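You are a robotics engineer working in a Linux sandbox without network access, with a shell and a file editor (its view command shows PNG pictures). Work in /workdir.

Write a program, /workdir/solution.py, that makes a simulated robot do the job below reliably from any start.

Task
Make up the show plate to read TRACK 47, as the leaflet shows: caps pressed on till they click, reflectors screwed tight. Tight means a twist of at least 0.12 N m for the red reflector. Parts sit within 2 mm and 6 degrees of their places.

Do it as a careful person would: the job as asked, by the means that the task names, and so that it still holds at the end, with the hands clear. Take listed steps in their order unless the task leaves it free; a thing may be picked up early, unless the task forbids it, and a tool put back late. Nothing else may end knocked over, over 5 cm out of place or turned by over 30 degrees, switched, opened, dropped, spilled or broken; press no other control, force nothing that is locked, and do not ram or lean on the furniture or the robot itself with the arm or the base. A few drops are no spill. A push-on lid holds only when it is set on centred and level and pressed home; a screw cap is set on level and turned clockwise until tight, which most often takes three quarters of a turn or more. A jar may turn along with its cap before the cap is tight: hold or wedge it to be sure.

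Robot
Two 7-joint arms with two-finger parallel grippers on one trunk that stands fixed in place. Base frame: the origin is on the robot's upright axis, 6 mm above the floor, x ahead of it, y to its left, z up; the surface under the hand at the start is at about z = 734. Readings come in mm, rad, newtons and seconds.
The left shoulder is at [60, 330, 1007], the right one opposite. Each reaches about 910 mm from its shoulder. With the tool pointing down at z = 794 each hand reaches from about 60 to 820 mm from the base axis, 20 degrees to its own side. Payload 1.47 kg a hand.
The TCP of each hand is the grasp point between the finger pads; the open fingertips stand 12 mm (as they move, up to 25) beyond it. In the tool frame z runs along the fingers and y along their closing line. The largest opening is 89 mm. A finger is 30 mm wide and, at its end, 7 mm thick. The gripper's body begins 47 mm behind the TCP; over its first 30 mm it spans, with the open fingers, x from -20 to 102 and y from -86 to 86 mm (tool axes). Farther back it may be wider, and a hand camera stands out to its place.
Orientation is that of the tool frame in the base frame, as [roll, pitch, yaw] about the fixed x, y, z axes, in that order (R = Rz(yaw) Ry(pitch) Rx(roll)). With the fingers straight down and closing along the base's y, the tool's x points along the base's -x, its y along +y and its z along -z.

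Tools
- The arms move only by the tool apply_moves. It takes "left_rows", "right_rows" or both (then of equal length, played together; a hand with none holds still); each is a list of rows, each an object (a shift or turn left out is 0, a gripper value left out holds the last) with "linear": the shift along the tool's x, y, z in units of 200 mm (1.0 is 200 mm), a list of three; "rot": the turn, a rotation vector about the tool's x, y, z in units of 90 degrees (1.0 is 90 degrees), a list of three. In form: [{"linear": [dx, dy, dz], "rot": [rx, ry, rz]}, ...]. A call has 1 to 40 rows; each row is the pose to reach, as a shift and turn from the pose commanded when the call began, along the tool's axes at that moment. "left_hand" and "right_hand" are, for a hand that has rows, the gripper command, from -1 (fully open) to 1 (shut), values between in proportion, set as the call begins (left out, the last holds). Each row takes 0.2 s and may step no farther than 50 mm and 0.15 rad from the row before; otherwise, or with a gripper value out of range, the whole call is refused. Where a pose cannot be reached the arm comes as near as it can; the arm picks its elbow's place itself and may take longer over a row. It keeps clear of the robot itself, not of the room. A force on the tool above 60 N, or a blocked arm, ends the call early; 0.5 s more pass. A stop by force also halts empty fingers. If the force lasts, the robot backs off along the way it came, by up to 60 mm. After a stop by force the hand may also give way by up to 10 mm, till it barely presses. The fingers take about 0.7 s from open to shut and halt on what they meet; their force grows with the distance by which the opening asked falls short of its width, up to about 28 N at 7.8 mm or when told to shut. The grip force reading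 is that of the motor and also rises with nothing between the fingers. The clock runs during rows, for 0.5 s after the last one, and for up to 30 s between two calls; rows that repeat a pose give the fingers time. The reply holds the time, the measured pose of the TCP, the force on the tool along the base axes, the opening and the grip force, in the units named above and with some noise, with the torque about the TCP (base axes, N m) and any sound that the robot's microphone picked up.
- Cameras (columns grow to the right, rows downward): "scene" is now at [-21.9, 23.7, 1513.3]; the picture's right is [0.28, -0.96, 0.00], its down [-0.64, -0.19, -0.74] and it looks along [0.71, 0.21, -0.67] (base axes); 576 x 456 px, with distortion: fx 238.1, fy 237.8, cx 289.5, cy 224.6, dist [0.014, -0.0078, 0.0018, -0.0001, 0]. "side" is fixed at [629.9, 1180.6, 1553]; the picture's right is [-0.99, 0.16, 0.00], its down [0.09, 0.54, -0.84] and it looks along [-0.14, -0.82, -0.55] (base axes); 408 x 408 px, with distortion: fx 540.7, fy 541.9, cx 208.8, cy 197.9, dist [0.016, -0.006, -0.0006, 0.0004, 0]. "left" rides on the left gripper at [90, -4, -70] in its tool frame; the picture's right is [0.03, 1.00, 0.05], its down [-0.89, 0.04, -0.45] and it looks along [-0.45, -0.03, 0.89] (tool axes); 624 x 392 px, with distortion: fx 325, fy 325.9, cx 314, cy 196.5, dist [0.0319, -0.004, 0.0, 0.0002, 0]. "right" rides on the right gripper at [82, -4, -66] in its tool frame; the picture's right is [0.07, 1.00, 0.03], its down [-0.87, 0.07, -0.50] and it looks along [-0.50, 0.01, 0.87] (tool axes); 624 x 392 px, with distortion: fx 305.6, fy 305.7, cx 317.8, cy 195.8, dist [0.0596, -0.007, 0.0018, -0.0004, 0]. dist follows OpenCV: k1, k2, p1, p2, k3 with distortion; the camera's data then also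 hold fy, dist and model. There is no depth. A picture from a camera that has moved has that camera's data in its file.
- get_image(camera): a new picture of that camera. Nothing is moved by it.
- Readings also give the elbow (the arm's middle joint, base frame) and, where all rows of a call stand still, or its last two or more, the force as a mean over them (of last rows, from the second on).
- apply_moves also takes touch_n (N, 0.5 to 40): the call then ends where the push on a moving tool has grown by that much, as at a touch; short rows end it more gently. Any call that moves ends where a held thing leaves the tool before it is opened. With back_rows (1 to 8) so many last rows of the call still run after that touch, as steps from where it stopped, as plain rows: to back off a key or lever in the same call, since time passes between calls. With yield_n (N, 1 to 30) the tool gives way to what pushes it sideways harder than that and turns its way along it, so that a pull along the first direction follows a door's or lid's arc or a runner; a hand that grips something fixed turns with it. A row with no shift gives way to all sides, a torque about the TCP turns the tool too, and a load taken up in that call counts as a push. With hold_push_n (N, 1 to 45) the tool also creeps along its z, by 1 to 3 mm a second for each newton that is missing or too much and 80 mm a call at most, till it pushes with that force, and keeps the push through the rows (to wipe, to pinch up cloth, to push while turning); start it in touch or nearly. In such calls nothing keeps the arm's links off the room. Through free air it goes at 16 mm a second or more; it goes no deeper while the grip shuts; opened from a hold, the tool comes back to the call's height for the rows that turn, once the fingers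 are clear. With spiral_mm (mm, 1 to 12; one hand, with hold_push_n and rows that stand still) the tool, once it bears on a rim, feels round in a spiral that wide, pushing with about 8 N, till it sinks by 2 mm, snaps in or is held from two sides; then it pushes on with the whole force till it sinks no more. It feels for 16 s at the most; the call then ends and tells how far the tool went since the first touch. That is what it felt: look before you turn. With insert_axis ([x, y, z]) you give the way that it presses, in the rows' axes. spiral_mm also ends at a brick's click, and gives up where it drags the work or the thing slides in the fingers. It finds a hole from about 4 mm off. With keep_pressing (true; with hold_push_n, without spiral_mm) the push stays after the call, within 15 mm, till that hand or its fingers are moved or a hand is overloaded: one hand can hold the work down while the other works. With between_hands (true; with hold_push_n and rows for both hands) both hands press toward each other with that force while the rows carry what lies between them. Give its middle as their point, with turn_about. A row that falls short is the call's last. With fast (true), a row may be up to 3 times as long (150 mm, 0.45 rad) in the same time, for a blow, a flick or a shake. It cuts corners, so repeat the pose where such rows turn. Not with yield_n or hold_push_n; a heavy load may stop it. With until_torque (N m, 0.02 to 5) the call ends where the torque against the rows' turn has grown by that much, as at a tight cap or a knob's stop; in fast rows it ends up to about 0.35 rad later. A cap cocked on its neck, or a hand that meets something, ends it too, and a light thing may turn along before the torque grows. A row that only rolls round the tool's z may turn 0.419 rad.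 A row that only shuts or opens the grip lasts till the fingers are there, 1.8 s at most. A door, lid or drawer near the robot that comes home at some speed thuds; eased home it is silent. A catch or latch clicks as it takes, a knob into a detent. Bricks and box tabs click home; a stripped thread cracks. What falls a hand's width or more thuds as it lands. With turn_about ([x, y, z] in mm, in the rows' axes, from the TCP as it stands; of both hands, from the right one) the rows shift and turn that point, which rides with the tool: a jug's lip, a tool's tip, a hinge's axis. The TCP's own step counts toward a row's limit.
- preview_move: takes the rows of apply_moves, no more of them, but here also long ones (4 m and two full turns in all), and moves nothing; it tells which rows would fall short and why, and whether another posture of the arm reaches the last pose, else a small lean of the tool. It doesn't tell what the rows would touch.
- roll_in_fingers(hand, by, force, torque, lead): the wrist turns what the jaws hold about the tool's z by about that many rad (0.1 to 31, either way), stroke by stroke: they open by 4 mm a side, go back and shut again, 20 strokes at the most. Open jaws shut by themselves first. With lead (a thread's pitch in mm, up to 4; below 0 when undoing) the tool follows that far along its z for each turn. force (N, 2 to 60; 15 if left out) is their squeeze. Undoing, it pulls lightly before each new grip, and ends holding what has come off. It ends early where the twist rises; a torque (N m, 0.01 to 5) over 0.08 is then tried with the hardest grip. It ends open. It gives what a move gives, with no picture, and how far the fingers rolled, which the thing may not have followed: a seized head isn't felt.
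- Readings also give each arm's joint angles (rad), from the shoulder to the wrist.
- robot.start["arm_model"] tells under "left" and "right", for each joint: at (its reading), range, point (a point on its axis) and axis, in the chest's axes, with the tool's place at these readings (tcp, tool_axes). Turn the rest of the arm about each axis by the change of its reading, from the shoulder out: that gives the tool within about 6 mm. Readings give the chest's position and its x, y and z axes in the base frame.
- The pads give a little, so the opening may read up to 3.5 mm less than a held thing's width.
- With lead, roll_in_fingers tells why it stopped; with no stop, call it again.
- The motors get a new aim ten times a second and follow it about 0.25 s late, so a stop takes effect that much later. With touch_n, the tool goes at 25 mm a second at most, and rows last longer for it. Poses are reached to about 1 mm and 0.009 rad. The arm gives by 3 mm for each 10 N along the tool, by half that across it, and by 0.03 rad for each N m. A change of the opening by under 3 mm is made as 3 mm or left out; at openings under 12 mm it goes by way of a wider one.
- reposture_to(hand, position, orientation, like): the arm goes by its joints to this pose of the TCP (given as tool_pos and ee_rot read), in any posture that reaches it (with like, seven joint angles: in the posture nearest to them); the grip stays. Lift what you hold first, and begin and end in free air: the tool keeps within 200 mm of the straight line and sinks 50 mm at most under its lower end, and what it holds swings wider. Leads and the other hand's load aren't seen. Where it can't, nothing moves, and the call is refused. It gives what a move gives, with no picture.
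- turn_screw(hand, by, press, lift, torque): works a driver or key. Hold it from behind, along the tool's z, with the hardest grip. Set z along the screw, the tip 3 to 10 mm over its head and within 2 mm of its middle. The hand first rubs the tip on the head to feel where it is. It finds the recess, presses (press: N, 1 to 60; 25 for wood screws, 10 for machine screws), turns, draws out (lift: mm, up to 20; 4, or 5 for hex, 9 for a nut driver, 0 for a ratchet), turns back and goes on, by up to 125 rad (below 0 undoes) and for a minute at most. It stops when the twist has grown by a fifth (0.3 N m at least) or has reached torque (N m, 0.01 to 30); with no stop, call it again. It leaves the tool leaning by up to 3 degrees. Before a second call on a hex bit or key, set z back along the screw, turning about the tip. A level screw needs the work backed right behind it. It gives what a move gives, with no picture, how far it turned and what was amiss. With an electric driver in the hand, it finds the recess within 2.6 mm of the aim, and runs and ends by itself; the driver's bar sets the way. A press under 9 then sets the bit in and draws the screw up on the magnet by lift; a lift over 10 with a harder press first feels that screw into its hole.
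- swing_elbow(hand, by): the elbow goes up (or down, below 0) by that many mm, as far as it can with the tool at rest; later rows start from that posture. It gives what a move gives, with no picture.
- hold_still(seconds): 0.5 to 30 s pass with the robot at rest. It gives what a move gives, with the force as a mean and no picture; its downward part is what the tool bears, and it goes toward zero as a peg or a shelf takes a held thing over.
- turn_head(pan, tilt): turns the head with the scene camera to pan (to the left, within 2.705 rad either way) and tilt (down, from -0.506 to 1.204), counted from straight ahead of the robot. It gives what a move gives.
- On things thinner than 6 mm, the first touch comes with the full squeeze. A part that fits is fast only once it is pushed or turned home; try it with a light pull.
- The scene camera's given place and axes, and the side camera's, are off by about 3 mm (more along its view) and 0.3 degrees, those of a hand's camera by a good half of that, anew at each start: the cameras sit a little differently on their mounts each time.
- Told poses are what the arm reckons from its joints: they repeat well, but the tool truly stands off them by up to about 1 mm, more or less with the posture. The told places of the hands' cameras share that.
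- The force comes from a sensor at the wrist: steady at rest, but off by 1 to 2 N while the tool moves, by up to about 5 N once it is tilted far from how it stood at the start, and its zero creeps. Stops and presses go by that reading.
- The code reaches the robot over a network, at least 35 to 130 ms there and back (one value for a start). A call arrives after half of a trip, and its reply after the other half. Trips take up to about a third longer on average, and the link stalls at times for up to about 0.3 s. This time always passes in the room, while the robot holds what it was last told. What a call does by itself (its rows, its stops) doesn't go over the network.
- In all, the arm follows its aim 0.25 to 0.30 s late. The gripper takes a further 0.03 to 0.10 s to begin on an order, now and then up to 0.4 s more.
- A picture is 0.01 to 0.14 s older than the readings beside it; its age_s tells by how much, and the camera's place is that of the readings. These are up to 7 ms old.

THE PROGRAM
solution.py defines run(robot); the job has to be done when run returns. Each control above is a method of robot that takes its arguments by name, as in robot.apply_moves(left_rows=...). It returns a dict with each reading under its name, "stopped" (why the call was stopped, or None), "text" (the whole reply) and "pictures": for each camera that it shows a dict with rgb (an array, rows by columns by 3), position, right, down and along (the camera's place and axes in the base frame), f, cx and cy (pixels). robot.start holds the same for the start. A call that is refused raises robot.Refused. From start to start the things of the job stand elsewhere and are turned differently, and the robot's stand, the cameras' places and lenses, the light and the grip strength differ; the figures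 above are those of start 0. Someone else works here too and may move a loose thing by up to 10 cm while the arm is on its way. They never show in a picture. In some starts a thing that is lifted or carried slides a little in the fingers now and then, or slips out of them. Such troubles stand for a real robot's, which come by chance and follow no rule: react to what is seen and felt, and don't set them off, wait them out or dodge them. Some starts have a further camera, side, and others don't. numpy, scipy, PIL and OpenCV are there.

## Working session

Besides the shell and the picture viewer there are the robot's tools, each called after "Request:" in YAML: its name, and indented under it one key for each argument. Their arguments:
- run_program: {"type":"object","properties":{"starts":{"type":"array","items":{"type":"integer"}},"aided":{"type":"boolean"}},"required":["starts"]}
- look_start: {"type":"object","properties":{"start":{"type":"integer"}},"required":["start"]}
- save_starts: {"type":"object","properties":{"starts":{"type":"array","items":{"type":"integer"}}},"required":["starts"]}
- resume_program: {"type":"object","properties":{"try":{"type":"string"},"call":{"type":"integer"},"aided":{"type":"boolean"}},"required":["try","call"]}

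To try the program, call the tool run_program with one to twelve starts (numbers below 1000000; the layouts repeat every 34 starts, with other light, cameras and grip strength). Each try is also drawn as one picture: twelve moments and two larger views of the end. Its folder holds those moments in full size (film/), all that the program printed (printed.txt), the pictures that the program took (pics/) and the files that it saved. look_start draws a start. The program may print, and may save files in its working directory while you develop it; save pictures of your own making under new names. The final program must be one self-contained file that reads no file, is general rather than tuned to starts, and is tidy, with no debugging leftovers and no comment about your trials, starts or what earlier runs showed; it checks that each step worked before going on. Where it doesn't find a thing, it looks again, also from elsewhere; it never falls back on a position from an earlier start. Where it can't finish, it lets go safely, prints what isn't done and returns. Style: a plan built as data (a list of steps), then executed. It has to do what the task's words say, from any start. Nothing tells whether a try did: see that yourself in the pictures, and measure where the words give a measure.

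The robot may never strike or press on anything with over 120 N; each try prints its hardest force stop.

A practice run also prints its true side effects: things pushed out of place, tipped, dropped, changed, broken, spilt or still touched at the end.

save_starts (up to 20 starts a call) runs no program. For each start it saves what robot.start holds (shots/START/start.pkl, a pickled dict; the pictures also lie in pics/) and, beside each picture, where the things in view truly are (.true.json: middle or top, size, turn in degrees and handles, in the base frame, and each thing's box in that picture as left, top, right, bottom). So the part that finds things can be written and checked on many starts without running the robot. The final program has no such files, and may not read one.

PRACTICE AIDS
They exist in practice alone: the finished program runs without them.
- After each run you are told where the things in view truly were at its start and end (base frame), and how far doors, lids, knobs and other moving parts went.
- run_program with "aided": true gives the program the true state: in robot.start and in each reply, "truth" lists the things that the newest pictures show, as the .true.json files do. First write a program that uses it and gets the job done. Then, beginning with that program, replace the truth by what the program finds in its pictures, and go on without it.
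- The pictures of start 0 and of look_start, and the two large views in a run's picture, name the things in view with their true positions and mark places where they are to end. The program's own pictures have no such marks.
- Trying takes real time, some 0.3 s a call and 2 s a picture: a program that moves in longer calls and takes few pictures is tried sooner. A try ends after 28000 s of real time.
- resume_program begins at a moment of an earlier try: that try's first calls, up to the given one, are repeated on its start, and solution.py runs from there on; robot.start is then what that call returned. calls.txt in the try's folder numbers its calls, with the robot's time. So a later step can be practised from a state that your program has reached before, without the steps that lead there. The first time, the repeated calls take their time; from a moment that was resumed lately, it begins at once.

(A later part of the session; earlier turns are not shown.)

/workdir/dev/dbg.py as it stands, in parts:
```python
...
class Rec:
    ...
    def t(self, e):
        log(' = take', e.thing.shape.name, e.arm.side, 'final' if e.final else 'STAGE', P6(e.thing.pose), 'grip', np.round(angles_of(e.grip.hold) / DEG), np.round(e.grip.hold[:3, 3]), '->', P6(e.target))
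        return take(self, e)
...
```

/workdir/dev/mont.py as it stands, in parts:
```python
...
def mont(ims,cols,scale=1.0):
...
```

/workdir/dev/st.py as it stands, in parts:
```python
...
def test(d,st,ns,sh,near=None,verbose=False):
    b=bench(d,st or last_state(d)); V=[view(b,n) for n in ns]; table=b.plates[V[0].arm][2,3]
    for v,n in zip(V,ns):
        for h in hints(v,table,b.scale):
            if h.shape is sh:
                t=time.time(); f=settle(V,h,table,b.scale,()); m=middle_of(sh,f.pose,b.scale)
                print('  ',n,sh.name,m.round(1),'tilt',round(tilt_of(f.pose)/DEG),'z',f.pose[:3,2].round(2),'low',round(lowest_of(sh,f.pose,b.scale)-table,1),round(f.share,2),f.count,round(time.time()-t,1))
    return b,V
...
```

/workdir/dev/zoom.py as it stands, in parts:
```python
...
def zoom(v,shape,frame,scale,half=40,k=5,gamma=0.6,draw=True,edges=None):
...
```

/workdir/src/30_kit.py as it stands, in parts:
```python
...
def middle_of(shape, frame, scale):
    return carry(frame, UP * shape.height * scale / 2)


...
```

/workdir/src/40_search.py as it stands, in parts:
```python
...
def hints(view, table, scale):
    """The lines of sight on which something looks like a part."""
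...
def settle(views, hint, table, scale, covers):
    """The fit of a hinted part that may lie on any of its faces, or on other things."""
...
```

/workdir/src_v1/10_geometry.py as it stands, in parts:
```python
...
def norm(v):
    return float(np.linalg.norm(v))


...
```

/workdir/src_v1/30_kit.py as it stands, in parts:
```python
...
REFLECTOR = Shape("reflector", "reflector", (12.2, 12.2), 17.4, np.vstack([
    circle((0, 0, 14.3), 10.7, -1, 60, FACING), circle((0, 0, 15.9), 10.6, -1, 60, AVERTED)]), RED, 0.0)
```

```bash
cd /workdir && cat src/70_bench.py src/75_job.py src/80_plan.py
```

```text
# ---------------------------------------------------------------- getting about the table

CARRY_HEIGHT = 42.0


class Thing:
    """A part of the kit, and where it was last seen."""

    def __init__(self, shape, frame):
        self.shape, self.pose, self.seated = shape, frame, False


class Bench:
    """The arms, what they know about the table, and how they move over it."""

    def __init__(self, robot):
        self.robot = robot
        self.arms = [Arm(robot, side) for side in ("left", "right")]
        self.plates, self.scale = {}, 1.0
        self.things, self.hunches, self.terrain = [], [], None

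    @property
    def plate(self):
        return self.plates[self.arms[0]]

    def furnish(self, without=None):
        """Tells the terrain about the plate and the parts."""
        def block(x, y, half_x, half_y, top):
            return Box(self.plate, self.scale * np.array([x - half_x, y - half_y, 0]),
                       self.scale * np.array([x + half_x, y + half_y, top]))

        self.terrain.furnish(
            [block(0, 0, *JIG_HALF, 3.4), block(0, 0, PLATE_HALF[0] + 7, PLATE_HALF[1] + 7, LEDGE)]
            + [block(x, y, 2.5, 2.5, PIN_TOP) for x in (-PIN_X, PIN_X) for y in (-PIN_Y, PIN_Y)]
            + [block(x, 0, 7, 7, STUD_TOP) for x in (-STUD_X, STUD_X)]
            + [box_of(thing.shape, thing.pose, self.scale) for thing in self.things if thing is not without])

    def route(self, arm, goal, outline):
        """Tool poses that lead to the goal within the arm's reach and clear of things; else None."""
        need = min(8, *(self.terrain.clearance([end], outline) - 3 for end in (arm.aim, goal)))
        pulls = ((0, 0), (70, 0), (0, 70), (70, 70), (170, 0), (0, 170), (170, 170))
        for pull, lift, long_way in itertools.product(pulls, (0, 40, 120), (False, True)):
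            first, last = (shifted(end, (-back, 0, lift)) for end, back in zip((arm.aim, goal), pull))
            poses = between(arm.aim, first, 25) + between(first, last, 25, long_way) + between(last, goal, 25)
            if (all(arm.joints_for(tool, slack=True) is not None for tool in poses[1:])
                    and self.terrain.clearance(poses, outline) >= need):
                return poses
        return None

    def travel(self, arm, goal, opening=None, load=None):
        """Takes the hand to the goal; load is the outline of what it holds."""
        outline = [hand_outline(width) for width in (arm.opening, opening) if width is not None]
        poses = self.route(arm, goal, np.vstack(outline + ([] if load is None else [load])))
        if poses is None:
            raise Trouble(f"the {arm.side} hand finds no free way")
        arm.cruise(poses, opening)

    def widen_home(self, arm):
        """Swings the arm's resting place outward, as far as there is ample room."""
        for degrees in range(45, 0, -5):
            about_shoulder = flat(arm.shoulder, -arm.sign * degrees * DEG) @ pose(-arm.shoulder)
            if self.terrain.clearance([about_shoulder @ arm.home], hand_outline(WIDEST)) > 120:
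                arm.home = about_shoulder @ arm.home
                return

    def park(self, arm):
        if not arm.parked:
            self.furnish()
            self.travel(arm, arm.home)

    def give_way_to(self, arm):
        for other in self.arms:
            if other is not arm:
                self.park(other)

    def viewpoint(self, arm, place, height, turn):
        """A free tool pose at the height from which the camera has the place in view; else None."""
        bearing = arm.bearing(place)
        axes, inward = tool_axes(bearing + math.pi + turn), spin(UP * bearing) @ (-1, 0, 0)
        tool = pose(place + UP * height - axes[:, 0] * (arm.mount[0, 3] - 0.3 * (height + 70)), axes)
        for pull in range(0, 260, 15):
            goal = shifted(tool, inward * pull)
            if arm.joints_for(goal) is not None and self.terrain.clearance([goal], hand_outline(WIDEST)) > 12:
                return goal
        return None

    def views_of(self, place, height, turns):
        """Pictures of a place from several sides, and the arm that took them."""
        arm = min(self.arms, key=lambda arm: norm(place[:2] - arm.shoulder[:2]) + 150 * arm.parked)
        self.give_way_to(arm)
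        self.furnish()
        views = []
        for turn in turns:
            goal = self.viewpoint(arm, np.array([*place[:2], self.terrain.table]), height, arm.sign * turn)
            if goal is not None:
                with contextlib.suppress(Trouble):
                    self.travel(arm, goal)
                    views.append(arm.look())
        return arm, views

    def overview(self, arm, turn):
        """Pictures of the arm's half of the table, from well above all that stands on it."""
        views = []
        for x, out, yaw, pitch in ((480, 240, 25, 0), (470, 70, 90, -17), (660, 70, 90, -17), (650, 120, 5, 0),
                                   (690, 300, 25, -5), (690, 300, 90, -5), (470, 190, 160, 0), (500, 300, 90, 0)):
            goal = pose((x, -arm.sign * out, arm.home[2, 3]), tool_axes(-arm.sign * (yaw + turn) * DEG, pitch * DEG))
            arm.cruise(between(arm.aim, goal, 40))
            views.append(arm.look())
        return views

    def touch_table(self, arm, goal):
        """Lowers the fingertips to what lies under the goal; tells its height."""
        arm.feel(shifted(goal, UP * (self.terrain.table - sole(goal, arm.opening))), 5, 8)
        return sole(arm.tool, arm.opening)

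    def calibrate(self, arm, views):
        """Measures the plate and the camera's seat in the arm's own reckoning; adds to its views."""
        self.give_way_to(arm)
        for turn, height in ((2.3, 150), (1.55, 70), (0.5, 150), (-0.4, 70), (-1.55, 70), (-2.3, 150)):
            goal = self.viewpoint(arm, self.plate[:3, 3], height, arm.sign * turn)
            if goal is not None:
                self.travel(arm, goal)
                views.append(arm.look())
        places = [carry(self.plate, (x, y, CARRY_HEIGHT + 25)) for y in range(-80, -260, -20) for x in (0, -40, 40)]
        goals = [pose(place, tool_axes(-arm.sign * 90 * DEG)) for place in places]
        goal = max(goals, key=lambda tool: min(15, self.terrain.clearance(
            [shifted(tool, -UP * CARRY_HEIGHT)], hand_outline(20))))
        self.travel(arm, goal, 20)
        table = self.touch_table(arm, goal)
        arm.move(goal)
        guess = shifted(self.plate, UP * (table - self.plate[2, 3]))
        found = max((fit(views, PLATE, guess @ flat((0, 0, 0), turn), self.scale, (5, 5, 0), (0.002, 0.002, 0.02),
                         (9, 7, 5, 3, 2, 1.5, 1.5), stretch=0.02, calibrate=True) for turn in (0, math.pi)),
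                    key=lambda result: result.share)
        if found.share < 0.35:
            raise Trouble(f"the {arm.side} camera can't make out the plate")
        self.plates[arm], arm.camera_offset = found.pose, found.offset
        for view in views:
            view.correct(found.offset)
        return found.scale

    def map_table(self, views):
        self.terrain = Terrain(views, self.plate[2, 3], [arm.shoulder for arm in self.arms])
        self.terrain.level(box_of(PLATE, self.plate, self.scale, 8))
        for thing in self.things:
            self.terrain.level(box_of(thing.shape, thing.pose, self.scale, 12))
        self.furnish()

    def survey(self):
        """Finds the plate, the parts and the free room between them."""
        for arm in self.arms:
            arm.reposture(arm.home)
        views = {arm: [] for arm in self.arms}
        for turn in (0, 40):
            for arm in self.arms:
                views[arm] += self.overview(arm, turn)
            found = find_plate(sum(views.values(), []), TABLE_NEAR)
            if found:
                break
        else:
            raise Trouble("the back plate is nowhere to be seen")
        self.plates, self.scale = dict.fromkeys(self.arms, found.pose), found.scale
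        self.map_table(sum(views.values(), []))
        for arm in self.arms:
            self.widen_home(arm)
        self.scale = float(np.mean([self.calibrate(arm, views[arm]) for arm in self.arms[::-1]]))
        views = sum(views.values(), [])
        self.things = [Thing(shape, frame) for shape, frame in find_parts(views, self.plate[2, 3], self.scale)]
        self.map_table(views)
        self.terrain.carve_slopes(views)

    def loose(self, shape):
        return [thing for thing in self.things if thing.shape is shape and not thing.seated]

    def forget(self, thing, near):
        """Notes that a thing has to be found anew, most likely near the given pose."""
        self.things = [other for other in self.things if other is not thing]
        self.hunches.append(near[:3, 3])

    def look_about(self, place):
        """Adds the parts around a place that aren't known yet."""
        _, views = self.views_of(place, 150, (1.55, -1.55))
        for shape, frame in find_parts(views, self.terrain.table, self.scale):
            on_plate = np.all(np.abs((inverse(self.plate) @ frame)[:2, 3]) < np.multiply(PLATE_HALF, self.scale) + 10)
            if not on_plate:
                self.things = [thing for thing in self.things
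                               if thing.seated or not covers_middle(shape, frame, thing.pose)]
                self.things.append(Thing(shape, frame))
                self.terrain.level(box_of(shape, frame, self.scale, 12))

    def seek(self, shape):
        """Looks for the things that went missing, and all over the table till a part is found."""
        while self.hunches:
            self.look_about(self.hunches.pop())
        places = carry(self.plate, list(itertools.product(range(-400, 401, 200), (-170, 0, 150), [0])))
        for place in sorted(places, key=lambda place: norm(place - self.plate[:3, 3])):
            if not self.loose(shape):
                self.look_about(place)
        if not self.loose(shape):
            raise Trouble(f"no {shape.name} is to be seen")
        return self.loose(shape)
# ---------------------------------------------------------------- handling the parts

# target: where the thing is to go; final: whether that is its seat or only a handier place.
Errand = namedtuple("Errand", "thing arm grip target final")

# The height over the table at which a part meets the plate, and how far above its seat it may
# come to rest before it is fastened.
FITS = {"tile": (FLOOR + 10.2, 2.3), "rail": (PIN_TOP, 5), "cap": (PIN_TOP, 5), "reflector": (STUD_TOP, 6)}


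class Job(Bench):
    """Fetches the parts and puts them on the plate."""

    def seat_pose(self, arm, seat):
        return self.plates[arm] @ pose(np.multiply(seat, self.scale))

    def hover(self, frame, grip):
        """The tool pose from which a part at the frame is approached, and at which it is carried."""
        tool = frame @ grip.hold
        return backed(tool, max(15, self.terrain.table + CARRY_HEIGHT - frame[2, 3]) / -tool[2, 2])

    def room_for(self, arm, frame, grip):
        """The hand's clearance with a part at the frame, or None if the arm can't get there."""
        tools = [frame @ grip.hold]
        if arm.joints_for(tools[0]) is None:
            return None
        tools.append(self.hover(frame, grip))
        if arm.joints_for(tools[1]) is None or any(apart(tools[0], other.home) < 220
                                                   for other in self.arms if other is not arm):
            return None
        return min(self.terrain.clearance(tools, hand_outline(opening)) for opening in (grip.width, grip.gap))

    def direct_errands(self, thing, frame, seat):
        """The ways, each with its merit, to take a thing from the frame straight to the seat."""
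        shape = thing.shape
        for arm, grip in itertools.product(self.arms, seating_grips(shape, self.scale)):
            room = self.room_for(arm, frame, grip)
            if room is not None and room > 2:
                first = arm.joints_for(frame @ grip.hold)
                for turn in np.arange(0, 6.2, shape.period or 45 * DEG):
                    target = self.seat_pose(arm, seat) @ flat((0, 0, 0), turn)
                    if self.room_for(arm, target, grip) is not None:
                        last = arm.joints_for(target @ grip.hold)
                        yield (min(room, 15) - abs(last[6] - first[6]) - abs(last[6]) + 3 * min(last[3], 1.4)
                               + 2 * (not arm.parked)), Errand(thing, arm, grip, target, True)

    def staging_errand(self, thing, arm, grip, seat):
        """The way to move a thing with this grip to where it can be taken to the seat; else None."""
        places = sorted(itertools.product(range(-240, 241, 30), range(-95, -280, -30)), key=norm)
        for place, turn in itertools.product(places, (0, 2, 1, 3)):
            frame = self.seat_pose(arm, (*place, 0)) @ flat((0, 0, 0), turn * 90 * DEG)
            if (self.terrain.clearance([frame], outline_of(thing.shape, self.scale)) > 22
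                    and (self.room_for(arm, frame @ grip.lie, grip) or 0) > 10
                    and all(any(self.direct_errands(thing, shifted(frame, (x, 0, 0)), seat)) for x in (0, 15))):
                return Errand(thing, arm, grip, frame @ grip.lie, False)
        return None

    def fetching_errand(self, thing, seat):
        """The best way to move a thing to a handier place; else None."""
        self.furnish(thing)
        tilt = tilt_of(thing.pose)
        grips = righting_grips(thing.shape, self.scale, tilt) if tilt > 0.8 else fetching_grips(thing.shape, self.scale)
        options = []
        for arm, grip in itertools.product(self.arms, grips):
            room = self.room_for(arm, thing.pose, grip)
            if room is not None and room > 0:
                options.append((40 / (room + 2) + grip.cost, arm, grip))
        errands = (self.staging_errand(thing, arm, grip, seat)
                   for _, arm, grip in sorted(options, key=lambda option: option[0]))
        return next(filter(None, errands), None)

    def choose(self, shape, seat):
        things = self.seek(shape)
        options = []
        for thing in things:
            self.furnish(thing)
            options += self.direct_errands(thing, thing.pose, seat)
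        if options:
            return max(options, key=lambda option: option[0])[1]
        for thing in sorted(things, key=lambda thing: apart(thing.pose, self.plate)):
            errand = self.fetching_errand(thing, seat)
            if errand:
                return errand
        raise Trouble(f"neither hand can get at the {shape.name}")

    def sight(self, arm, thing, rise, strays):
        """Looks at a thing from close by, and notes exactly where it lies."""
        view = arm.look()
        found = max((fit([view], thing.shape, thing.pose @ pose((x, y, 0)), self.scale, (2, 2, rise),
                         (0, 0, 0.05 * bool(thing.shape.period)), (7, 5, 3, 2, 1.5))
                     for x in strays for y in strays), key=lambda result: result.share)
        if found.share < 0.35:
            raise Trouble(f"the {thing.shape.name} has moved")
        thing.pose = found.pose

    def take(self, errand):
        """Picks the part up; tells the tool's pose in its frame."""
        thing, arm, grip = errand[:3]
        self.give_way_to(arm)
        self.furnish(thing)
        self.travel(arm, self.hover(thing.pose, grip), grip.gap)
        self.sight(arm, thing, 1, (0, -6, 6))
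        arm.move(self.hover(thing.pose, grip))
        table = self.touch_table(arm, thing.pose @ grip.hold)
        if table > self.terrain.table + 3:
            raise Trouble("something is in the fingers' way")
        thing.pose[2, 3] = table
        self.sight(arm, thing, 0.1, (0,))
        arm.move(thing.pose @ grip.hold)
        arm.grasp(grip.width)
        miss = (inverse(arm.aim) @ arm.tool)[:3, 3]
        arm.move(self.hover(thing.pose, grip), 10)
        return grip.hold @ pose(miss * (1, 0, 1))

    def held_pose(self, view, shape, hold):
        """The tool's pose in the frame of the part that it holds, as the view shows it."""
        found = fit([view], shape, view.tool @ inverse(hold), self.scale, (1.5, 1.5, 0.5),
                    (0, 0, 0.005 * bool(shape.period)), (7, 5, 3, 2, 1.5))
        if found.share < 0.3:
            raise Trouble(f"the {shape.name} has slid in the fingers")
        return inverse(found.pose) @ view.tool

    def plate_in(self, views, arm, covers=()):
        """The plate's pose as the views show it; it has a little play in its jig."""
        covers = [*covers, *(box_of(thing.shape, thing.pose, self.scale, 1) for thing in self.things if thing.seated)]
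        return fit(views, PLATE, self.plates[arm], self.scale, (0.7, 0.7, 0.4), (0, 0, 0.003), (4, 3, 2, 1.5),
                   covers).pose

    def carry_to(self, errand):
        thing, arm, grip, target, _ = errand
        self.furnish(thing)
        self.travel(arm, self.hover(target, grip), load=outline_of(thing.shape, self.scale, inverse(grip.hold)))

    def let_go(self, errand, opening):
        errand.arm.ease()
        errand.arm.set_fingers(opening)
        errand.arm.move(self.hover(errand.target, errand.grip), 10)
        errand.thing.pose = errand.target

    def set_down(self, errand):
        self.carry_to(errand)
        errand.arm.feel(errand.target @ errand.grip.hold, 6, 4)
        self.let_go(errand, errand.grip.gap)

    def insert(self, arm, goal, limit):
        """Lowers a held part till it is less than limit above the goal, feeling about if it catches."""
        nudge = np.zeros(3)
        for attempt in range(12):
            if arm.feel(shifted(goal, nudge), 30, 3) < limit:
                return
            miss = (arm.tool - goal)[:3, 3] * (1, 1, 0)
            nudge = spin(UP * 2.4 * attempt) @ (0.6 * math.sqrt(attempt), 0, 0) - 0.5 * (miss - nudge)
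            arm.move(shifted(arm.aim, UP * 4), rest=0)
            arm.move(shifted(goal, nudge + UP * (arm.aim - goal)[2, 3]), rest=0)
        raise Trouble("the part doesn't go into its seat")

    def put(self, errand, hold):
        """Brings the held part over its seat by sight, lowers it by feel and lets go."""
        thing, arm, grip, target, _ = errand
        entry, limit = FITS[thing.shape.kind]
        on_plate = inverse(self.plates[arm]) @ target
        self.carry_to(errand)
        for rise in (7, 1.5):
            view = arm.look()
            hold = self.held_pose(view, thing.shape, hold)
            load = box_of(thing.shape, view.tool @ inverse(hold), self.scale, 1)
            target = self.plate_in([view], arm, [load]) @ on_plate
            arm.move(shifted(target @ hold, UP * (entry * self.scale - on_plate[2, 3] + rise)), 5, touch_n=3)
        self.insert(arm, target @ hold, limit)
        return errand._replace(target=target, grip=grip._replace(hold=hold))

    def touch_top(self, errand):
        """Sets the shut fingers on the part; tells how far that stands above its seat."""
        thing, arm, _, target, _ = errand
        arm.set_fingers(0)
        top = target[:3, 3] + UP * (thing.shape.height * self.scale + fingertip(0))
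        goal = pose(top, tool_axes(angles_of(arm.aim)[0]))
        arm.move(shifted(goal, UP * 12), 10)
        return arm.feel(goal, 7, 3)

    def misfit(self, views, arm, thing):
        """How far the views show a part from its seat: the distance and the angle."""
        seat = self.plate_in(views, arm) @ inverse(self.plates[arm]) @ thing.pose
        covers = [box_of(other.shape, other.pose, self.scale) for other in self.things
                  if other.seated and other is not thing]
        found = fit(views, thing.shape, seat, self.scale, 1, 0.02 * bool(thing.shape.period), (5, 3, 2, 1.5), covers)
        off = inverse(seat) @ found.pose
        return (norm(off[:3, 3]), norm(spin_of(off[:3, :3]))) if found.share > 0.3 else (math.inf, math.pi)

    def lay(self, errand):
        self.let_go(errand, errand.grip.width + 5)
        errand.thing.seated = True
        distance, angle = self.misfit([errand.arm.look()], errand.arm, errand.thing)
        if distance > 3 or angle > 6 * DEG:
            raise Trouble(f"the {errand.thing.shape.name} doesn't lie in its place")

    def press_on(self, errand):
        arm = errand.arm
        self.let_go(errand, errand.grip.gap)
        clicked = abs(self.touch_top(errand)) < 4 and arm.press_till_click(44)
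        arm.move(self.hover(errand.target, errand.grip), 10)
        if not clicked:
            raise Trouble("the cap didn't click")

    def screw_on(self, errand):
        arm, twist = errand.arm, 0.0
        for _ in range(4):
            above = arm.tool[2, 3] - (errand.target @ errand.grip.hold)[2, 3]
            if arm.screw(15, 1.5 * TIGHT, THREAD_PITCH if above > 0.5 else 0.1):
                arm.set_fingers(0)
                twist = arm.twist(2.5 * TIGHT)
                if twist > 1.25 * TIGHT:
                    break
        arm.set_fingers(errand.grip.gap)
        arm.move(self.hover(errand.target, errand.grip), 10)
        above = self.touch_top(errand)
        log("  REFL", twist, above)
        arm.move(self.hover(errand.target, errand.grip), 10)
        if twist < TIGHT or abs(above) > 2:
            raise Trouble("the reflector didn't screw down tight")

    def recover(self, errand):
        """Empties the hand gently and lifts it clear."""
        thing, arm, grip = errand[:3]
        if arm.held:
            with contextlib.suppress(Trouble):
                self.lift_clear(arm, grip)
                self.set_down(errand._replace(target=thing.pose))
        if arm.held:
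            with contextlib.suppress(Trouble):
                self.touch_table(arm, arm.aim)
                arm.ease()
        arm.set_fingers(max(arm.opening, grip.width) + 5)
        self.forget(thing, arm.aim @ inverse(grip.hold))
        self.lift_clear(arm, grip)
        arm.reposture(arm.aim)

    def lift_clear(self, arm, grip):
        arm.move(self.hover(arm.aim @ inverse(grip.hold), grip), 10)

    def mount(self, shape, seat, fasten):
        """Puts a part of the shape at its seat (in the plate's frame) and fastens it."""
        for _ in range(12):
            errand = self.choose(shape, seat)
            errand.arm.sounds = ""
            try:
                hold = self.take(errand)
                if errand.final:
                    errand = self.put(errand, hold)
                    fasten(self, errand)
                    errand.thing.pose, errand.thing.seated = errand.target, True
                    return
                self.set_down(errand)
            except Trouble as trouble:
                print(f"Once more, since {trouble}.")
                self.recover(errand)
        raise Trouble(f"the {shape.name} won't go on")
# ---------------------------------------------------------------- the plan

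Step = namedtuple("Step", "title action details")

SIDES, ROWS = {"left": -1, "right": 1}, {"top": 1, "bottom": -1}
PLAN = [
    Step("find the plate and the parts", Job.survey, ()),
    *(Step(f"lay tile {sign} in its pocket", Job.mount, (TILES[sign], (x, 0, FLOOR), Job.lay))
      for sign, x in POCKETS.items()),
    *(Step(f"lay the {row} clamp rail over its pins", Job.mount, (RAIL, (0, y * PIN_Y, LEDGE), Job.lay))
      for row, y in ROWS.items()),
    *(Step(f"press the {row} {side} cap on", Job.mount, (CAP, (x * PIN_X, y * PIN_Y, CAP_SEAT), Job.press_on))
      for side, x in SIDES.items() for row, y in ROWS.items()),
    *(Step(f"screw the {side} reflector tight", Job.mount, (REFLECTOR, (x * STUD_X, 0, BOSS), Job.screw_on))
      for side, x in SIDES.items()),
]


def run(robot):
    job, steps = Job(robot), list(PLAN)
    try:
        while steps:
            steps[0].action(job, *steps[0].details)
            del steps[0]
        print("Done: the plate reads TRACK 47.")
    except (Trouble, robot.Refused) as trouble:
        print(f"Stopped, since {trouble}. Not done: {'; '.join(step.title for step in steps)}.")
    for arm in job.arms:
        with contextlib.suppress(Trouble, robot.Refused):
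            job.park(arm)
```

```bash
cd /workdir; cat dev/dbg.py dev/state.py dev/build.sh dev/ed.py; ls dev runs 2>/dev/null | head -100; ls
```

```text
import pickle as _pk, traceback as _tb
np.set_printoptions(precision=2, suppress=True, linewidth=200)
_LOG = open('log.txt', 'w')
def log(*a):
    print(*a, file=_LOG, flush=True)
def P6(T):
    return f"{np.round(T[:3,3],2)} {np.round(Rotation.from_matrix(T[:3,:3]).as_euler('xyz')/DEG,1)}"
class Rec:
    def __init__(self, robot):
        self.r = robot; self.Refused = robot.Refused; self.start = robot.start
        self.calls = [('start', {}, self.strip(robot.start))]
    def strip(self, rep):
        rep = dict(rep); rep['pictures'] = {c: {k: v for k, v in p.items() if k != 'rgb'} for c, p in rep.get('pictures', {}).items()}
        return rep
    def near(self, rep, side):
        r = [c[2] for c in self.calls if not isinstance(c[2], str) and side + '_tool_pos' in c[2]][-1]
        T = pose(r[side + '_tool_pos'], Rotation.from_euler('xyz', r[side + '_ee_rot']).as_matrix())
        for t in rep.get('truth') or []:
            if _WANT[0] in t['name'] and 'centre' in t:
                p = carry(inverse(T), t['centre'])
                if norm(p[:2]) < (100 if 'rail' in t['name'] else 20): log('     true', t['name'], t['centre'], 'yaw', t['yaw'], 'tilt', t['tilt'], 'in tool', np.round(p, 1))
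    def __getattr__(self, name):
        def call(**k):
            try:
                rep = getattr(self.r, name)(**k)
            except self.Refused as e:
                self.calls.append((name, k, str(e))); log('  REFUSED', name, e); raise
            self.calls.append((name, k, self.strip(rep)))
            n = len(self.calls) - 1
            if name == 'get_image':
                log(f'   #{n} pic')
                self.near(rep, k['camera'])
            else:
                s = k.get('hand') or ('left' if 'left_rows' in k else 'right')
                odd = [l for l in rep['text'].split('\n') if not l.startswith(('time_s', 'left_', 'right_', 'chest', 'head', 'left joints allow', 'right joints allow'))]
                o = {a: (round(b, 2) if isinstance(b, float) else b) for a, b in k.items() if 'rows' not in a and a not in ('position', 'orientation', 'like', 'hand')}
                if s + '_tool_pos' in rep:
                    log(f"   #{n} {rep['time_s']} {name[:5]} {s[0]} {len(k.get(s+'_rows',[]))} {o or ''} {rep[s+'_tool_pos']} F{rep[s+'_force']} Tz{rep[s+'_ft_torque'][2]} w{rep[s+'_grip_width']} q3={rep[s+'_elbow'][1]}", ' | '.join(odd).replace('the force on the tool changed by as much as was asked','touch').replace("; the commanded pose now lies on the row's line, as far along as the tool got",'').replace('stopped in row','row').replace(' (left hand)','').replace(' (right hand)',''))
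            return rep
        return call
_fit = fit
def fit(views, shape, guess, *a, **k):
    r = _fit(views, shape, guess, *a, **k)
    who = _tb.extract_stack(limit=2)[0].name
    if who not in ('spot', 'find_plate', 'find_parts', '<listcomp>') and (who != '<genexpr>' or k.get('calibrate')):
        log(f"  fit[{who}] {shape.name} share {r.share:.2f}/{r.count} d {P6(inverse(guess) @ r.pose)} at {np.round(r.pose[:3,3],1)} s{r.scale:.4f}", np.round(r.offset*[1,1,1,1e3,1e3,1e3],1) if k.get('calibrate') else '')
    return r
_WANT = ['?']
def _wrap():
    mount, take, recover, feel = Job.mount, Job.take, Job.recover, Arm.feel
    def m(self, shape, seat, f):
        n = len(self.robot.calls) - 1
        log('==', shape.name, seat, 'call', n); _WANT[0] = shape.kind; save_state(self, f'state{n}.pkl')
        mount(self, shape, seat, f)
    def t(self, e):
        log(' = take', e.thing.shape.name, e.arm.side, 'final' if e.final else 'STAGE', P6(e.thing.pose), 'grip', np.round(angles_of(e.grip.hold) / DEG), np.round(e.grip.hold[:3, 3]), '->', P6(e.target))
        return take(self, e)
    def r(self, e):
        import sys; log('!! TROUBLE', sys.exc_info()[1]); recover(self, e)
    def f(self, *a):
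        g = feel(self, *a); log(f'  gap[{_tb.extract_stack(limit=2)[0].name}] {_WANT[0]} {g:.2f}'); return g
    sight = Job.sight
    def si(self, arm, thing, *a):
        old = thing.pose.copy(); r = sight(self, arm, thing, *a); log('  sight', P6(inverse(old) @ thing.pose), 'at', np.round(thing.pose[:3, 3], 1)); return r
    Job.sight = si
    la = Bench.look_about
    def lo(self, place):
        old = list(self.things); la(self, place); log('  look_about', np.round(place), [(t.shape.name, np.round(t.pose[:3, 3]).tolist()) for t in self.things if t not in old and all(apart(t.pose, o.pose) > 5 for o in old)])
    Bench.look_about = lo
    Job.mount, Job.take, Job.recover, Arm.feel = m, t, r, f
    PLAN[:] = [s._replace(action=m) if s.action is mount else s for s in PLAN]
_wrap()
_run = run
def run(robot):
    rec = Rec(robot)
    try:
        _run(rec)
    except Exception:
        log(_tb.format_exc()); raise
    finally:
        _pk.dump(rec.calls, open('calls.pkl', 'wb'))
import pickle
SH={s.name:s for s in [*TILES.values(),RAIL,CAP,REFLECTOR]}
def save_state(b,name='state.pkl'):
    pickle.dump(dict(plates=[b.plates[a] for a in b.arms],off=[a.camera_offset for a in b.arms],homes=[a.home for a in b.arms],scale=b.scale,things=[(t.shape.name,t.pose,t.seated) for t in b.things],h=b.terrain.heights.astype(np.float16)),open(name,'wb'))
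def load_state(b,name):
    d=pickle.load(open(name,'rb')); b.scale=d['scale']
    for a,p,o,h in zip(b.arms,d['plates'],d['off'],d['homes']): b.plates[a]=p; a.camera_offset=o; a.home=h
    for n,p,*r in d['things']:
        b.things.append(Thing(SH[n],p)); b.things[-1].seated=bool(r and r[0])
    t=b.terrain=Terrain.__new__(Terrain); t.table=b.plate[2,3]; t.grid=level_grid(flat((560,0,t.table)),(540,810),CELL); t.heights=np.float32(d['h']); b.furnish()
#!/bin/bash
# build.sh [main file]: solution.py from the sources, with another run() appended if given
cd /workdir
python3 - "$@" <<'P'
import glob,sys
open('solution.py','w').write('\n\n\n'.join(open(f).read().strip('\n') for f in sorted(glob.glob('src/*.py'))+sys.argv[1:])+'\n')
P
python3 -m py_compile solution.py && wc -l solution.py
def sub(f,a,b):
    f='/workdir/src/'+[x for x in __import__('os').listdir('/workdir/src') if x.startswith(str(f))][0]
    s=open(f).read(); assert s.count(a)==1,(f,a,s.count(a)); open(f,'w').write(s.replace(a,b))
dev:
D
G
L
S
V
build.sh
c1.py
c2.py
c3.py
c4.py
cam.py
dbg.py
ed.py
ef.py
env.py
fp.py
h0.png
h28.png
h4.png
h8.png
h9.png
held.py
ik.py
lib0.py
m1.png
m2.png
m3.png
m_left.png
m_right.png
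main_survey.py
main_tip.py
main_x.py
mont.py
plan.py
replay.py
s2.py
sp.py
sp_026_start0.pkl
sp_026_start9.pkl
st.py
state.py
summ.py
t1.py
t2.py
t3.py
t4.py
t5.py
t6.py
t7.py
tip.py
zoom.py

runs:
002_start1
004_start1
007_start1
008_start1
009_start0
009_start1
009_start10
009_start17
009_start24
009_start28
009_start33
009_start4
009_start6
009_start8
010_start0
010_start28
010_start4
010_start8
011_start4
012_start1
013_start4
014_start1
015_start1
016_start1
017_start1
018_start1
019_start1
020_start1
021_start2
021_start3
022_start3
023_start3
023_start5
023_start7
024_start3
025_start3
026_start0
026_start12
026_start28
026_start4
026_start9
027_start0
027_start1
027_start12
027_start27
027_start33
__pycache__
dev
pics
runs
shots
solution.py
src
src_v1
start0
```

```bash
cd /workdir && cat dev/st.py dev/plan.py dev/zoom.py dev/tip.py dev/main_tip.py dev/S dev/D dev/V dev/held.py; ls runs | tail -12; ls runs/028_start8 runs/028_start8/pics; df -h . | tail -1
```

```text
from held import *
def test(d,st,ns,sh,near=None,verbose=False):
    b=bench(d,st or last_state(d)); V=[view(b,n) for n in ns]; table=b.plates[V[0].arm][2,3]
    for v,n in zip(V,ns):
        for h in hints(v,table,b.scale):
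            if h.shape is sh:
                t=time.time(); f=settle(V,h,table,b.scale,()); m=middle_of(sh,f.pose,b.scale)
                print('  ',n,sh.name,m.round(1),'tilt',round(tilt_of(f.pose)/DEG),'z',f.pose[:3,2].round(2),'low',round(lowest_of(sh,f.pose,b.scale)-table,1),round(f.share,2),f.count,round(time.time()-t,1))
    return b,V
if __name__=='__main__':
    st='runs/027_start8/state76.pkl'
    test('runs/028_start8',st,(38,40,44),CAP); test('runs/028_start8',st,(88,90,92),REFLECTOR)
from zoom import *
class Fake:
    class Refused(Exception): pass
    def __init__(s,start): s.start=pickle.load(open(f'/workdir/shots/{start}/start.pkl','rb'))
def job(start,state):
    b=Job(Fake(start)); load_state(b,state)
    for a in b.arms: a.aim=a.home
    return b
def show(b,name='dev/m1.png',k=3,y=(-450,550),x=(300,1000)):
    h=b.terrain.heights.copy()
    for t in b.things:
        m,top=b.terrain.footprint(box_of(t.shape,t.pose,b.scale)); h[m]=top+60
    m,_=b.terrain.footprint(box_of(PLATE,b.plate,b.scale)); h[m&(h==0)]=5
    im=np.ascontiguousarray(hmap(h)); g=np.rot90(b.terrain.grid)
    r=(g[:,0,0]>x[0])&(g[:,0,0]<x[1]); c=(g[0,:,1]>y[0])&(g[0,:,1]<y[1])
    im=cv2.resize(im[r][:,c],None,fx=k,fy=k,interpolation=cv2.INTER_NEAREST)
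    if name: cv2.imwrite(name,im)
    return im
from replay import *
def full(R,n):
    r=R.full(n); m=n
    while isinstance(R.C[m][2],str) or 'left_tool_pos' not in R.C[m][2]: m=m-1 if m else len(R.C)-1
    return {**R.C[m][2],**r}
def bench(d,state):
    R=Replay(d); b=Job.__new__(Job); b.robot=R; b.plates={}; b.things=[]; b.scale=1
    b.arms=[]
    for side in ('left','right'):
        a=Arm.__new__(Arm); a.side=side; a.sign=1 if side=='right' else -1; a.camera_offset=np.zeros(6)
        for n,c in enumerate(R.C):
            if not isinstance(c[2],str) and side in c[2]['pictures']:
                r=full(R,n)
                if r['pictures'][side]['rgb'] is None: continue
                a.reply=r; a.mount=inverse(a.tool)@View(r['pictures'][side],np.eye(4),WIDEST,np.zeros(6)).told; break
        b.arms.append(a)
    load_state(b,state); b.R=R
    return b
def view(b,n):
    r=full(b.R,n); side=b.R.C[n][1]['camera']; a=[a for a in b.arms if a.side==side][0]
    v=View(r['pictures'][side],a.mount,r[side+'_grip_width'],a.camera_offset); v.raw=r['pictures'][side]['rgb']; v.arm=a
    return v
def zoom(v,shape,frame,scale,half=40,k=5,gamma=0.6,draw=True,edges=None):
    c=np.round(v.project(carry(frame,[(0,0,shape.height/2)]))[0]).astype(int)
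    im=cv2.copyMakeBorder(np.ascontiguousarray(v.raw[...,::-1]),200,200,200,200,0)[200+c[1]-half:200+c[1]+half,200+c[0]-half:200+c[0]+half]
    im=cv2.resize(np.uint8(255*(im/255.)**gamma),None,fx=k,fy=k,interpolation=cv2.INTER_CUBIC)
    if draw:
        pts,_,con=edges_in_view(v,shape.edges if edges is None else edges,frame,scale,())
        for p,s in zip(v.project(carry(frame,pts*scale)),con):
            q=((p-c+half+0.5)*k-0.5); cv2.circle(im,(int(round(q[0])),int(round(q[1]))),1,(0,255,0) if s>0 else (0,255,255),-1)
    return np.ascontiguousarray(im[::-1,::-1])
# dev main: lay parts on their sides by hand and photograph them
def tip_over(job, thing, turn, seat, tilt=0.0):
    """Uses the righting grips in reverse."""
    sh, sc = thing.shape, job.scale
    job.furnish(thing); opts = []
    for g in righting_grips(sh, sc, tilt):
        lie = tipped(sh, sc, tilt + turn * DEG); drop = max(0, 0.7 - sole(lie @ g.hold, g.width))
        g = g._replace(lie=shifted(lie, UP * drop), cost=drop + 0.01 * g.cost)
        for yaw in ([0] if tilt else np.arange(8) * 45 * DEG):
            P = thing.pose @ flat((0, 0, 0), yaw)
            for arm in job.arms:
                r = job.room_for(arm, P, g)
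                if r is not None and r > 4: opts.append((g.cost, arm, g, P))
    seen = set()
    for c, arm, g, P in sorted(opts, key=lambda o: o[0]):
        k = (arm.side, g.hold.round(2).tobytes())
        if k in seen: continue
        seen.add(k)
        e = job.staging_errand(thing, arm, g, seat)
        if e:
            thing.pose = P; log('tip', sh.name, 'drop', c, np.round(angles_of(P @ g.hold) / DEG), np.round(angles_of(e.target @ g.hold) / DEG))
            return e
def blind(job, e):
    thing, arm, grip = e[:3]
    job.give_way_to(arm); job.furnish(thing)
    job.travel(arm, job.hover(thing.pose, grip), grip.gap)
    table = job.touch_table(arm, thing.pose @ grip.hold)
    thing.pose = shifted(thing.pose, UP * (table - lowest_of(thing.shape, thing.pose, job.scale)))
    arm.move(thing.pose @ grip.hold); arm.grasp(grip.width); arm.move(job.hover(thing.pose, grip), 10)
def truly(job, arm, thing):
    rep = job.robot.calls[-1][2]; m = middle_of(thing.shape, thing.pose, job.scale)
    t = min((t for t in rep['truth'] if thing.shape.kind in t['name'] and 'centre' in t), key=lambda t: norm(t['centre'] - m))
    print(thing.shape.name, 'aimed', m.round(1), t['centre'], t['yaw'], t['tilt'], len(job.robot.calls) - 1)
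    return t
def _run(robot):
    job = Job(robot); load_state(job, '/workdir/runs/027_start8/state76.pkl')
    for sh, seat, turn in ((CAP, (PIN_X, -PIN_Y, CAP_SEAT), 60), (REFLECTOR, (STUD_X, 0, BOSS), 80)):
        _WANT[0] = sh.kind
        for k, thing in enumerate(job.loose(sh)[:2]):
          try:
            e = tip_over(job, thing, turn, seat); job.take(e); job.set_down(e)
            arm, V = job.views_of(e.target[:3, 3], 110, (1.55, 0, -1.55)); t = truly(job, arm, thing)
            if k == 0 and abs(t['tilt'] - 90) < 10:
                x = e.target[:3, 0]
                thing.pose = flat((*t['centre'][:2], job.terrain.table), math.atan2(x[1], x[0])) @ tipped(sh, job.scale, 90 * DEG)
                e = tip_over(job, thing, 70 if sh is CAP else 60, seat, 90 * DEG); blind(job, e); job.set_down(e)
                arm, V = job.views_of(e.target[:3, 3], 110, (1.55, 0, -1.55)); t = truly(job, arm, thing)
          except Trouble as tr:
            print(tr); job.recover(e)
#!/bin/bash
# S run: one line per event
grep -h '^==\|^ = \|^!!\|REFL\|heard\|leant\|REFUSED\|Error' /workdir/runs/$1/log.txt | sed 's/^ *#\([0-9]*\) .*\] F/#\1 F/; s/q3=[-0-9.]*//' | cut -c1-${W:-150}
#!/usr/bin/env python3
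# D runs: each trouble (slip / moved) with the call before it and the first truth after it
import sys,re,pickle,numpy as np
last=""
for d in sys.argv[1:]:
    L=open(f'/workdir/runs/{d}/log.txt').read().split('\n'); C=pickle.load(open(f'/workdir/runs/{d}/calls.pkl','rb'))
    for i,l in enumerate(L):
        m=re.match(r'   #(\d+)',l)
        if m: n=int(m.group(1)); last=l if 'pic' not in l else last
        if l.startswith(' = take'): tk=re.match(r' = take (.*) (l|r)\w+ (\w)\w+ \[(.*?)\].* grip \[(.*?)\]',l)
        if l.startswith('!!') and 'seat' not in l:
            nm=tk[1].lower(); key={'tile 4':'four','tile 7':'seven'}.get(nm,f' {nm[-1]} tile' if 'tile' in nm else nm); p=np.array(eval(re.search(r'(\[[-\d., ]+\]) F',last)[1]))
            T=[t for c in C[n:n+14] if not isinstance(c[2],str) and c[0]=='get_image' for t in c[2].get('truth') or [] if key in t['name'] and 'centre' in t]
            t=min(T[::-1],key=lambda t:np.linalg.norm(t['centre'][:2]-p[:2])) if T else None
            print(d[4:],f'#{n}',tk[1],tk[2]+tk[3],'/'.join(tk[5].replace('.','').split()),l[11:][-22:],'| from',np.round(np.float64(tk[4].split())).astype(int),'hand',p.round().astype(int),'| lies',t and (t['centre'],t['yaw'],t['tilt']))
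#!/usr/bin/env python3
# V run first last [crop]: montage of pictures by log call number
import sys; sys.path.insert(0,'/workdir/dev')
from replay import *
R=Replay(glob.glob(f'runs/{sys.argv[1]}*')[0]); a,b=int(sys.argv[2]),int(sys.argv[3]); crop=len(sys.argv)>4
ims=[]
for n,f in R.files.items():
    if a<=n<=b:
        im=cv2.imread(f)[::-1,::-1]; im=np.uint8(255*(im/255.)**0.75); im=np.ascontiguousarray(im[0:280,160:470] if crop else im)
        cv2.putText(im,str(n),(4,im.shape[0]-6),0,0.6,(0,255,255),2); ims.append(im)
cv2.imwrite('dev/m1.png',mont(ims,min(len(ims),5 if crop else 3),1.0 if crop else 0.7))
from plan import *
import re
def last_state(d): return sorted(glob.glob(f'{d}/state*.pkl'),key=lambda f:int(f.split('state')[1][:-4] or 0))[-1]
def held_cases(d):
    b=bench(d,last_state(d)); L=open(d+'/log.txt').read().split('\n'); n=None; first=True
    for i,l in enumerate(L):
        if l.startswith(' = take'): first=True; yaw=float(re.search(r'grip \[\s*([-\d.]+)',l).group(1))
        m=re.match(r'   #(\d+) pic',l)
        if m: n=int(m.group(1))
        m=re.match(r'  fit\[held_pose\] (.*) share',l)
        if m and first:
            first=False; sh=SH[m.group(1)]; v=view(b,n)
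            g=min(seating_grips(sh,b.scale),key=lambda g:abs(wrap(angles_of(g.hold)[0]-yaw*DEG)))
            tr=[carry(inverse(v.tool),t['centre']) for t in b.R.C[n][2]['truth'] if sh.kind in t['name'] and 'centre' in t]
            yield b,n,v,sh,g,(min(tr,key=norm) if tr else None)
if __name__=='__main__':
  for s in (0,4,9,28):
    for b,n,v,sh,g,tr in held_cases(f'runs/026_start{s}'):
        G=v.tool@inverse(g.hold); out=[]
        for z in (0.5,3):
            f=fit([v],sh,G,b.scale,(3,1.5,z),0.005*bool(sh.period),(7,5,3,2,1.5)); out+=[carry(inverse(v.tool)@f.pose,(0,0,sh.height/2)).round(1),round(f.share,2)]
        print(s,n,v.arm.side[0],sh.name.ljust(9),*out,'true',None if tr is None else tr.round(1))
026_start28
026_start4
026_start9
027_start0
027_start1
027_start12
027_start27
027_start33
027_start6
027_start8
027_start9
028_start8
runs/028_start8:
calls.pkl
calls.txt
film
film.png
log.txt
pics
printed.txt
solution.py

runs/028_start8/pics:
097_left.json
097_left.png
098_right.json
098_right.png
106_right.json
106_right.png
111_right.json
111_right.png
117_right.json
117_right.png
123_right.json
123_right.png
141_right.json
141_right.png
143_right.json
143_right.png
148_right.json
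148_right.png
151_right.json
151_right.png
156_right.json
156_right.png
170_right.json
170_right.png
176_right.json
176_right.png
198_right.json
198_right.png
200_right.json
200_right.png
203_right.json
203_right.png
/dev/vda        252G  3.1G   79G   4% /
```

```bash
cd /workdir && cat dev/replay.py | head -40; dev/build.sh dev/state.py dev/dbg.py; cat > dev/t8.py <<'E'
from st import *
st='runs/027_start8/state76.pkl'
b,V=test('runs/028_start8',st,(88,90,92),REFLECTOR)
table=b.plates[V[0].arm][2,3]
print([ (t['name'],t['centre'],t['yaw'],t['tilt'],t.get('size')) for t in b.R.C[90][2]['truth'] if 'refl' in t['name'] and 'centre' in t], table,b.scale)
best=None
for v in V:
    for h in hints(v,table,b.scale):
        if h.shape is REFLECTOR:
            f=settle(V,h,table,b.scale,())
            if norm(middle_of(REFLECTOR,f.pose,b.scale)[:2]-(426,-74))<15 and (best is None or f.share>best.share): best=f
ims=[zoom(v,TIPPED_REFLECTOR,best.pose,b.scale,half=36,k=6,draw=d) for d in (0,1) for v in V]
cv2.imwrite('dev/m1.png',mont(ims,3,1))
E
PYTHONPATH=dev python3 dev/t8.py
```

```text
from env import *
class End(BaseException): pass
class Replay:
    class Refused(Exception): pass
    def __init__(self,d,first=0):
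        self.d=d; self.C=pickle.load(open(d+'/calls.pkl','rb')); self.n=0
        key=lambda p:(tuple(np.round(p['position'],1)),tuple(np.round(p['right'],4)),round(p.get('age_s',0),3))
        self.by={key(json.load(open(f[:-4]+'.json'))):f for f in glob.glob(d+'/pics/*.png') if os.path.exists(f[:-4]+'.json')}; self.key=key
        self.files={i:self.by.get(key(list(c[2]['pictures'].values())[0])) for i,c in enumerate(self.C) if c[0]=='get_image'}
        self.start=self.full(0)
    def full(self,n):
        r=self.C[n][2]
        if isinstance(r,str): raise self.Refused(r)
        r=dict(r); r['pictures']={c:dict(p) for c,p in r['pictures'].items()}
        for c,p in r['pictures'].items():
            im=cv2.imread(self.by.get(self.key(p),'')); p['rgb']=None if im is None else im[...,::-1]
        return r
    def __getattr__(self,name):
        def call(**k):
            self.n+=1
            if self.n>=len(self.C) or self.C[self.n][0]!=name: raise End(f'{self.n} {name}')
            return self.full(self.n)
        return call
exec(open('dev/state.py').read())
def hmap(h):
    im=cv2.applyColorMap(np.uint8(np.clip(h,0,255)),cv2.COLORMAP_JET); im[h==0]=0; return np.rot90(im)
1632 solution.pyTraceback (most recent call last):
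  File "/workdir/dev/t8.py", line 1, in <module>
    from st import *
  File "/workdir/dev/st.py", line 1, in <module>
    from held import *
  File "/workdir/dev/held.py", line 1, in <module>
    from plan import *
  File "/workdir/dev/plan.py", line 1, in <module>
    from zoom import *
  File "/workdir/dev/zoom.py", line 1, in <module>
    from replay import *
  File "/workdir/dev/replay.py", line 1, in <module>
    from env import *
  File "/workdir/dev/env.py", line 3, in <module>
    for f in sorted(glob.glob('/workdir/src/*.py')): exec(compile(open(f).read(),f,'exec'))
                                                     ~~~~^^^^^^^^^^^^^^^^^^^^^^^^^^^^^^^^^^
  File "/workdir/src/10_geometry.py", line 12, in <module>
    import cv2
ModuleNotFoundError: No module named 'cv2'
```

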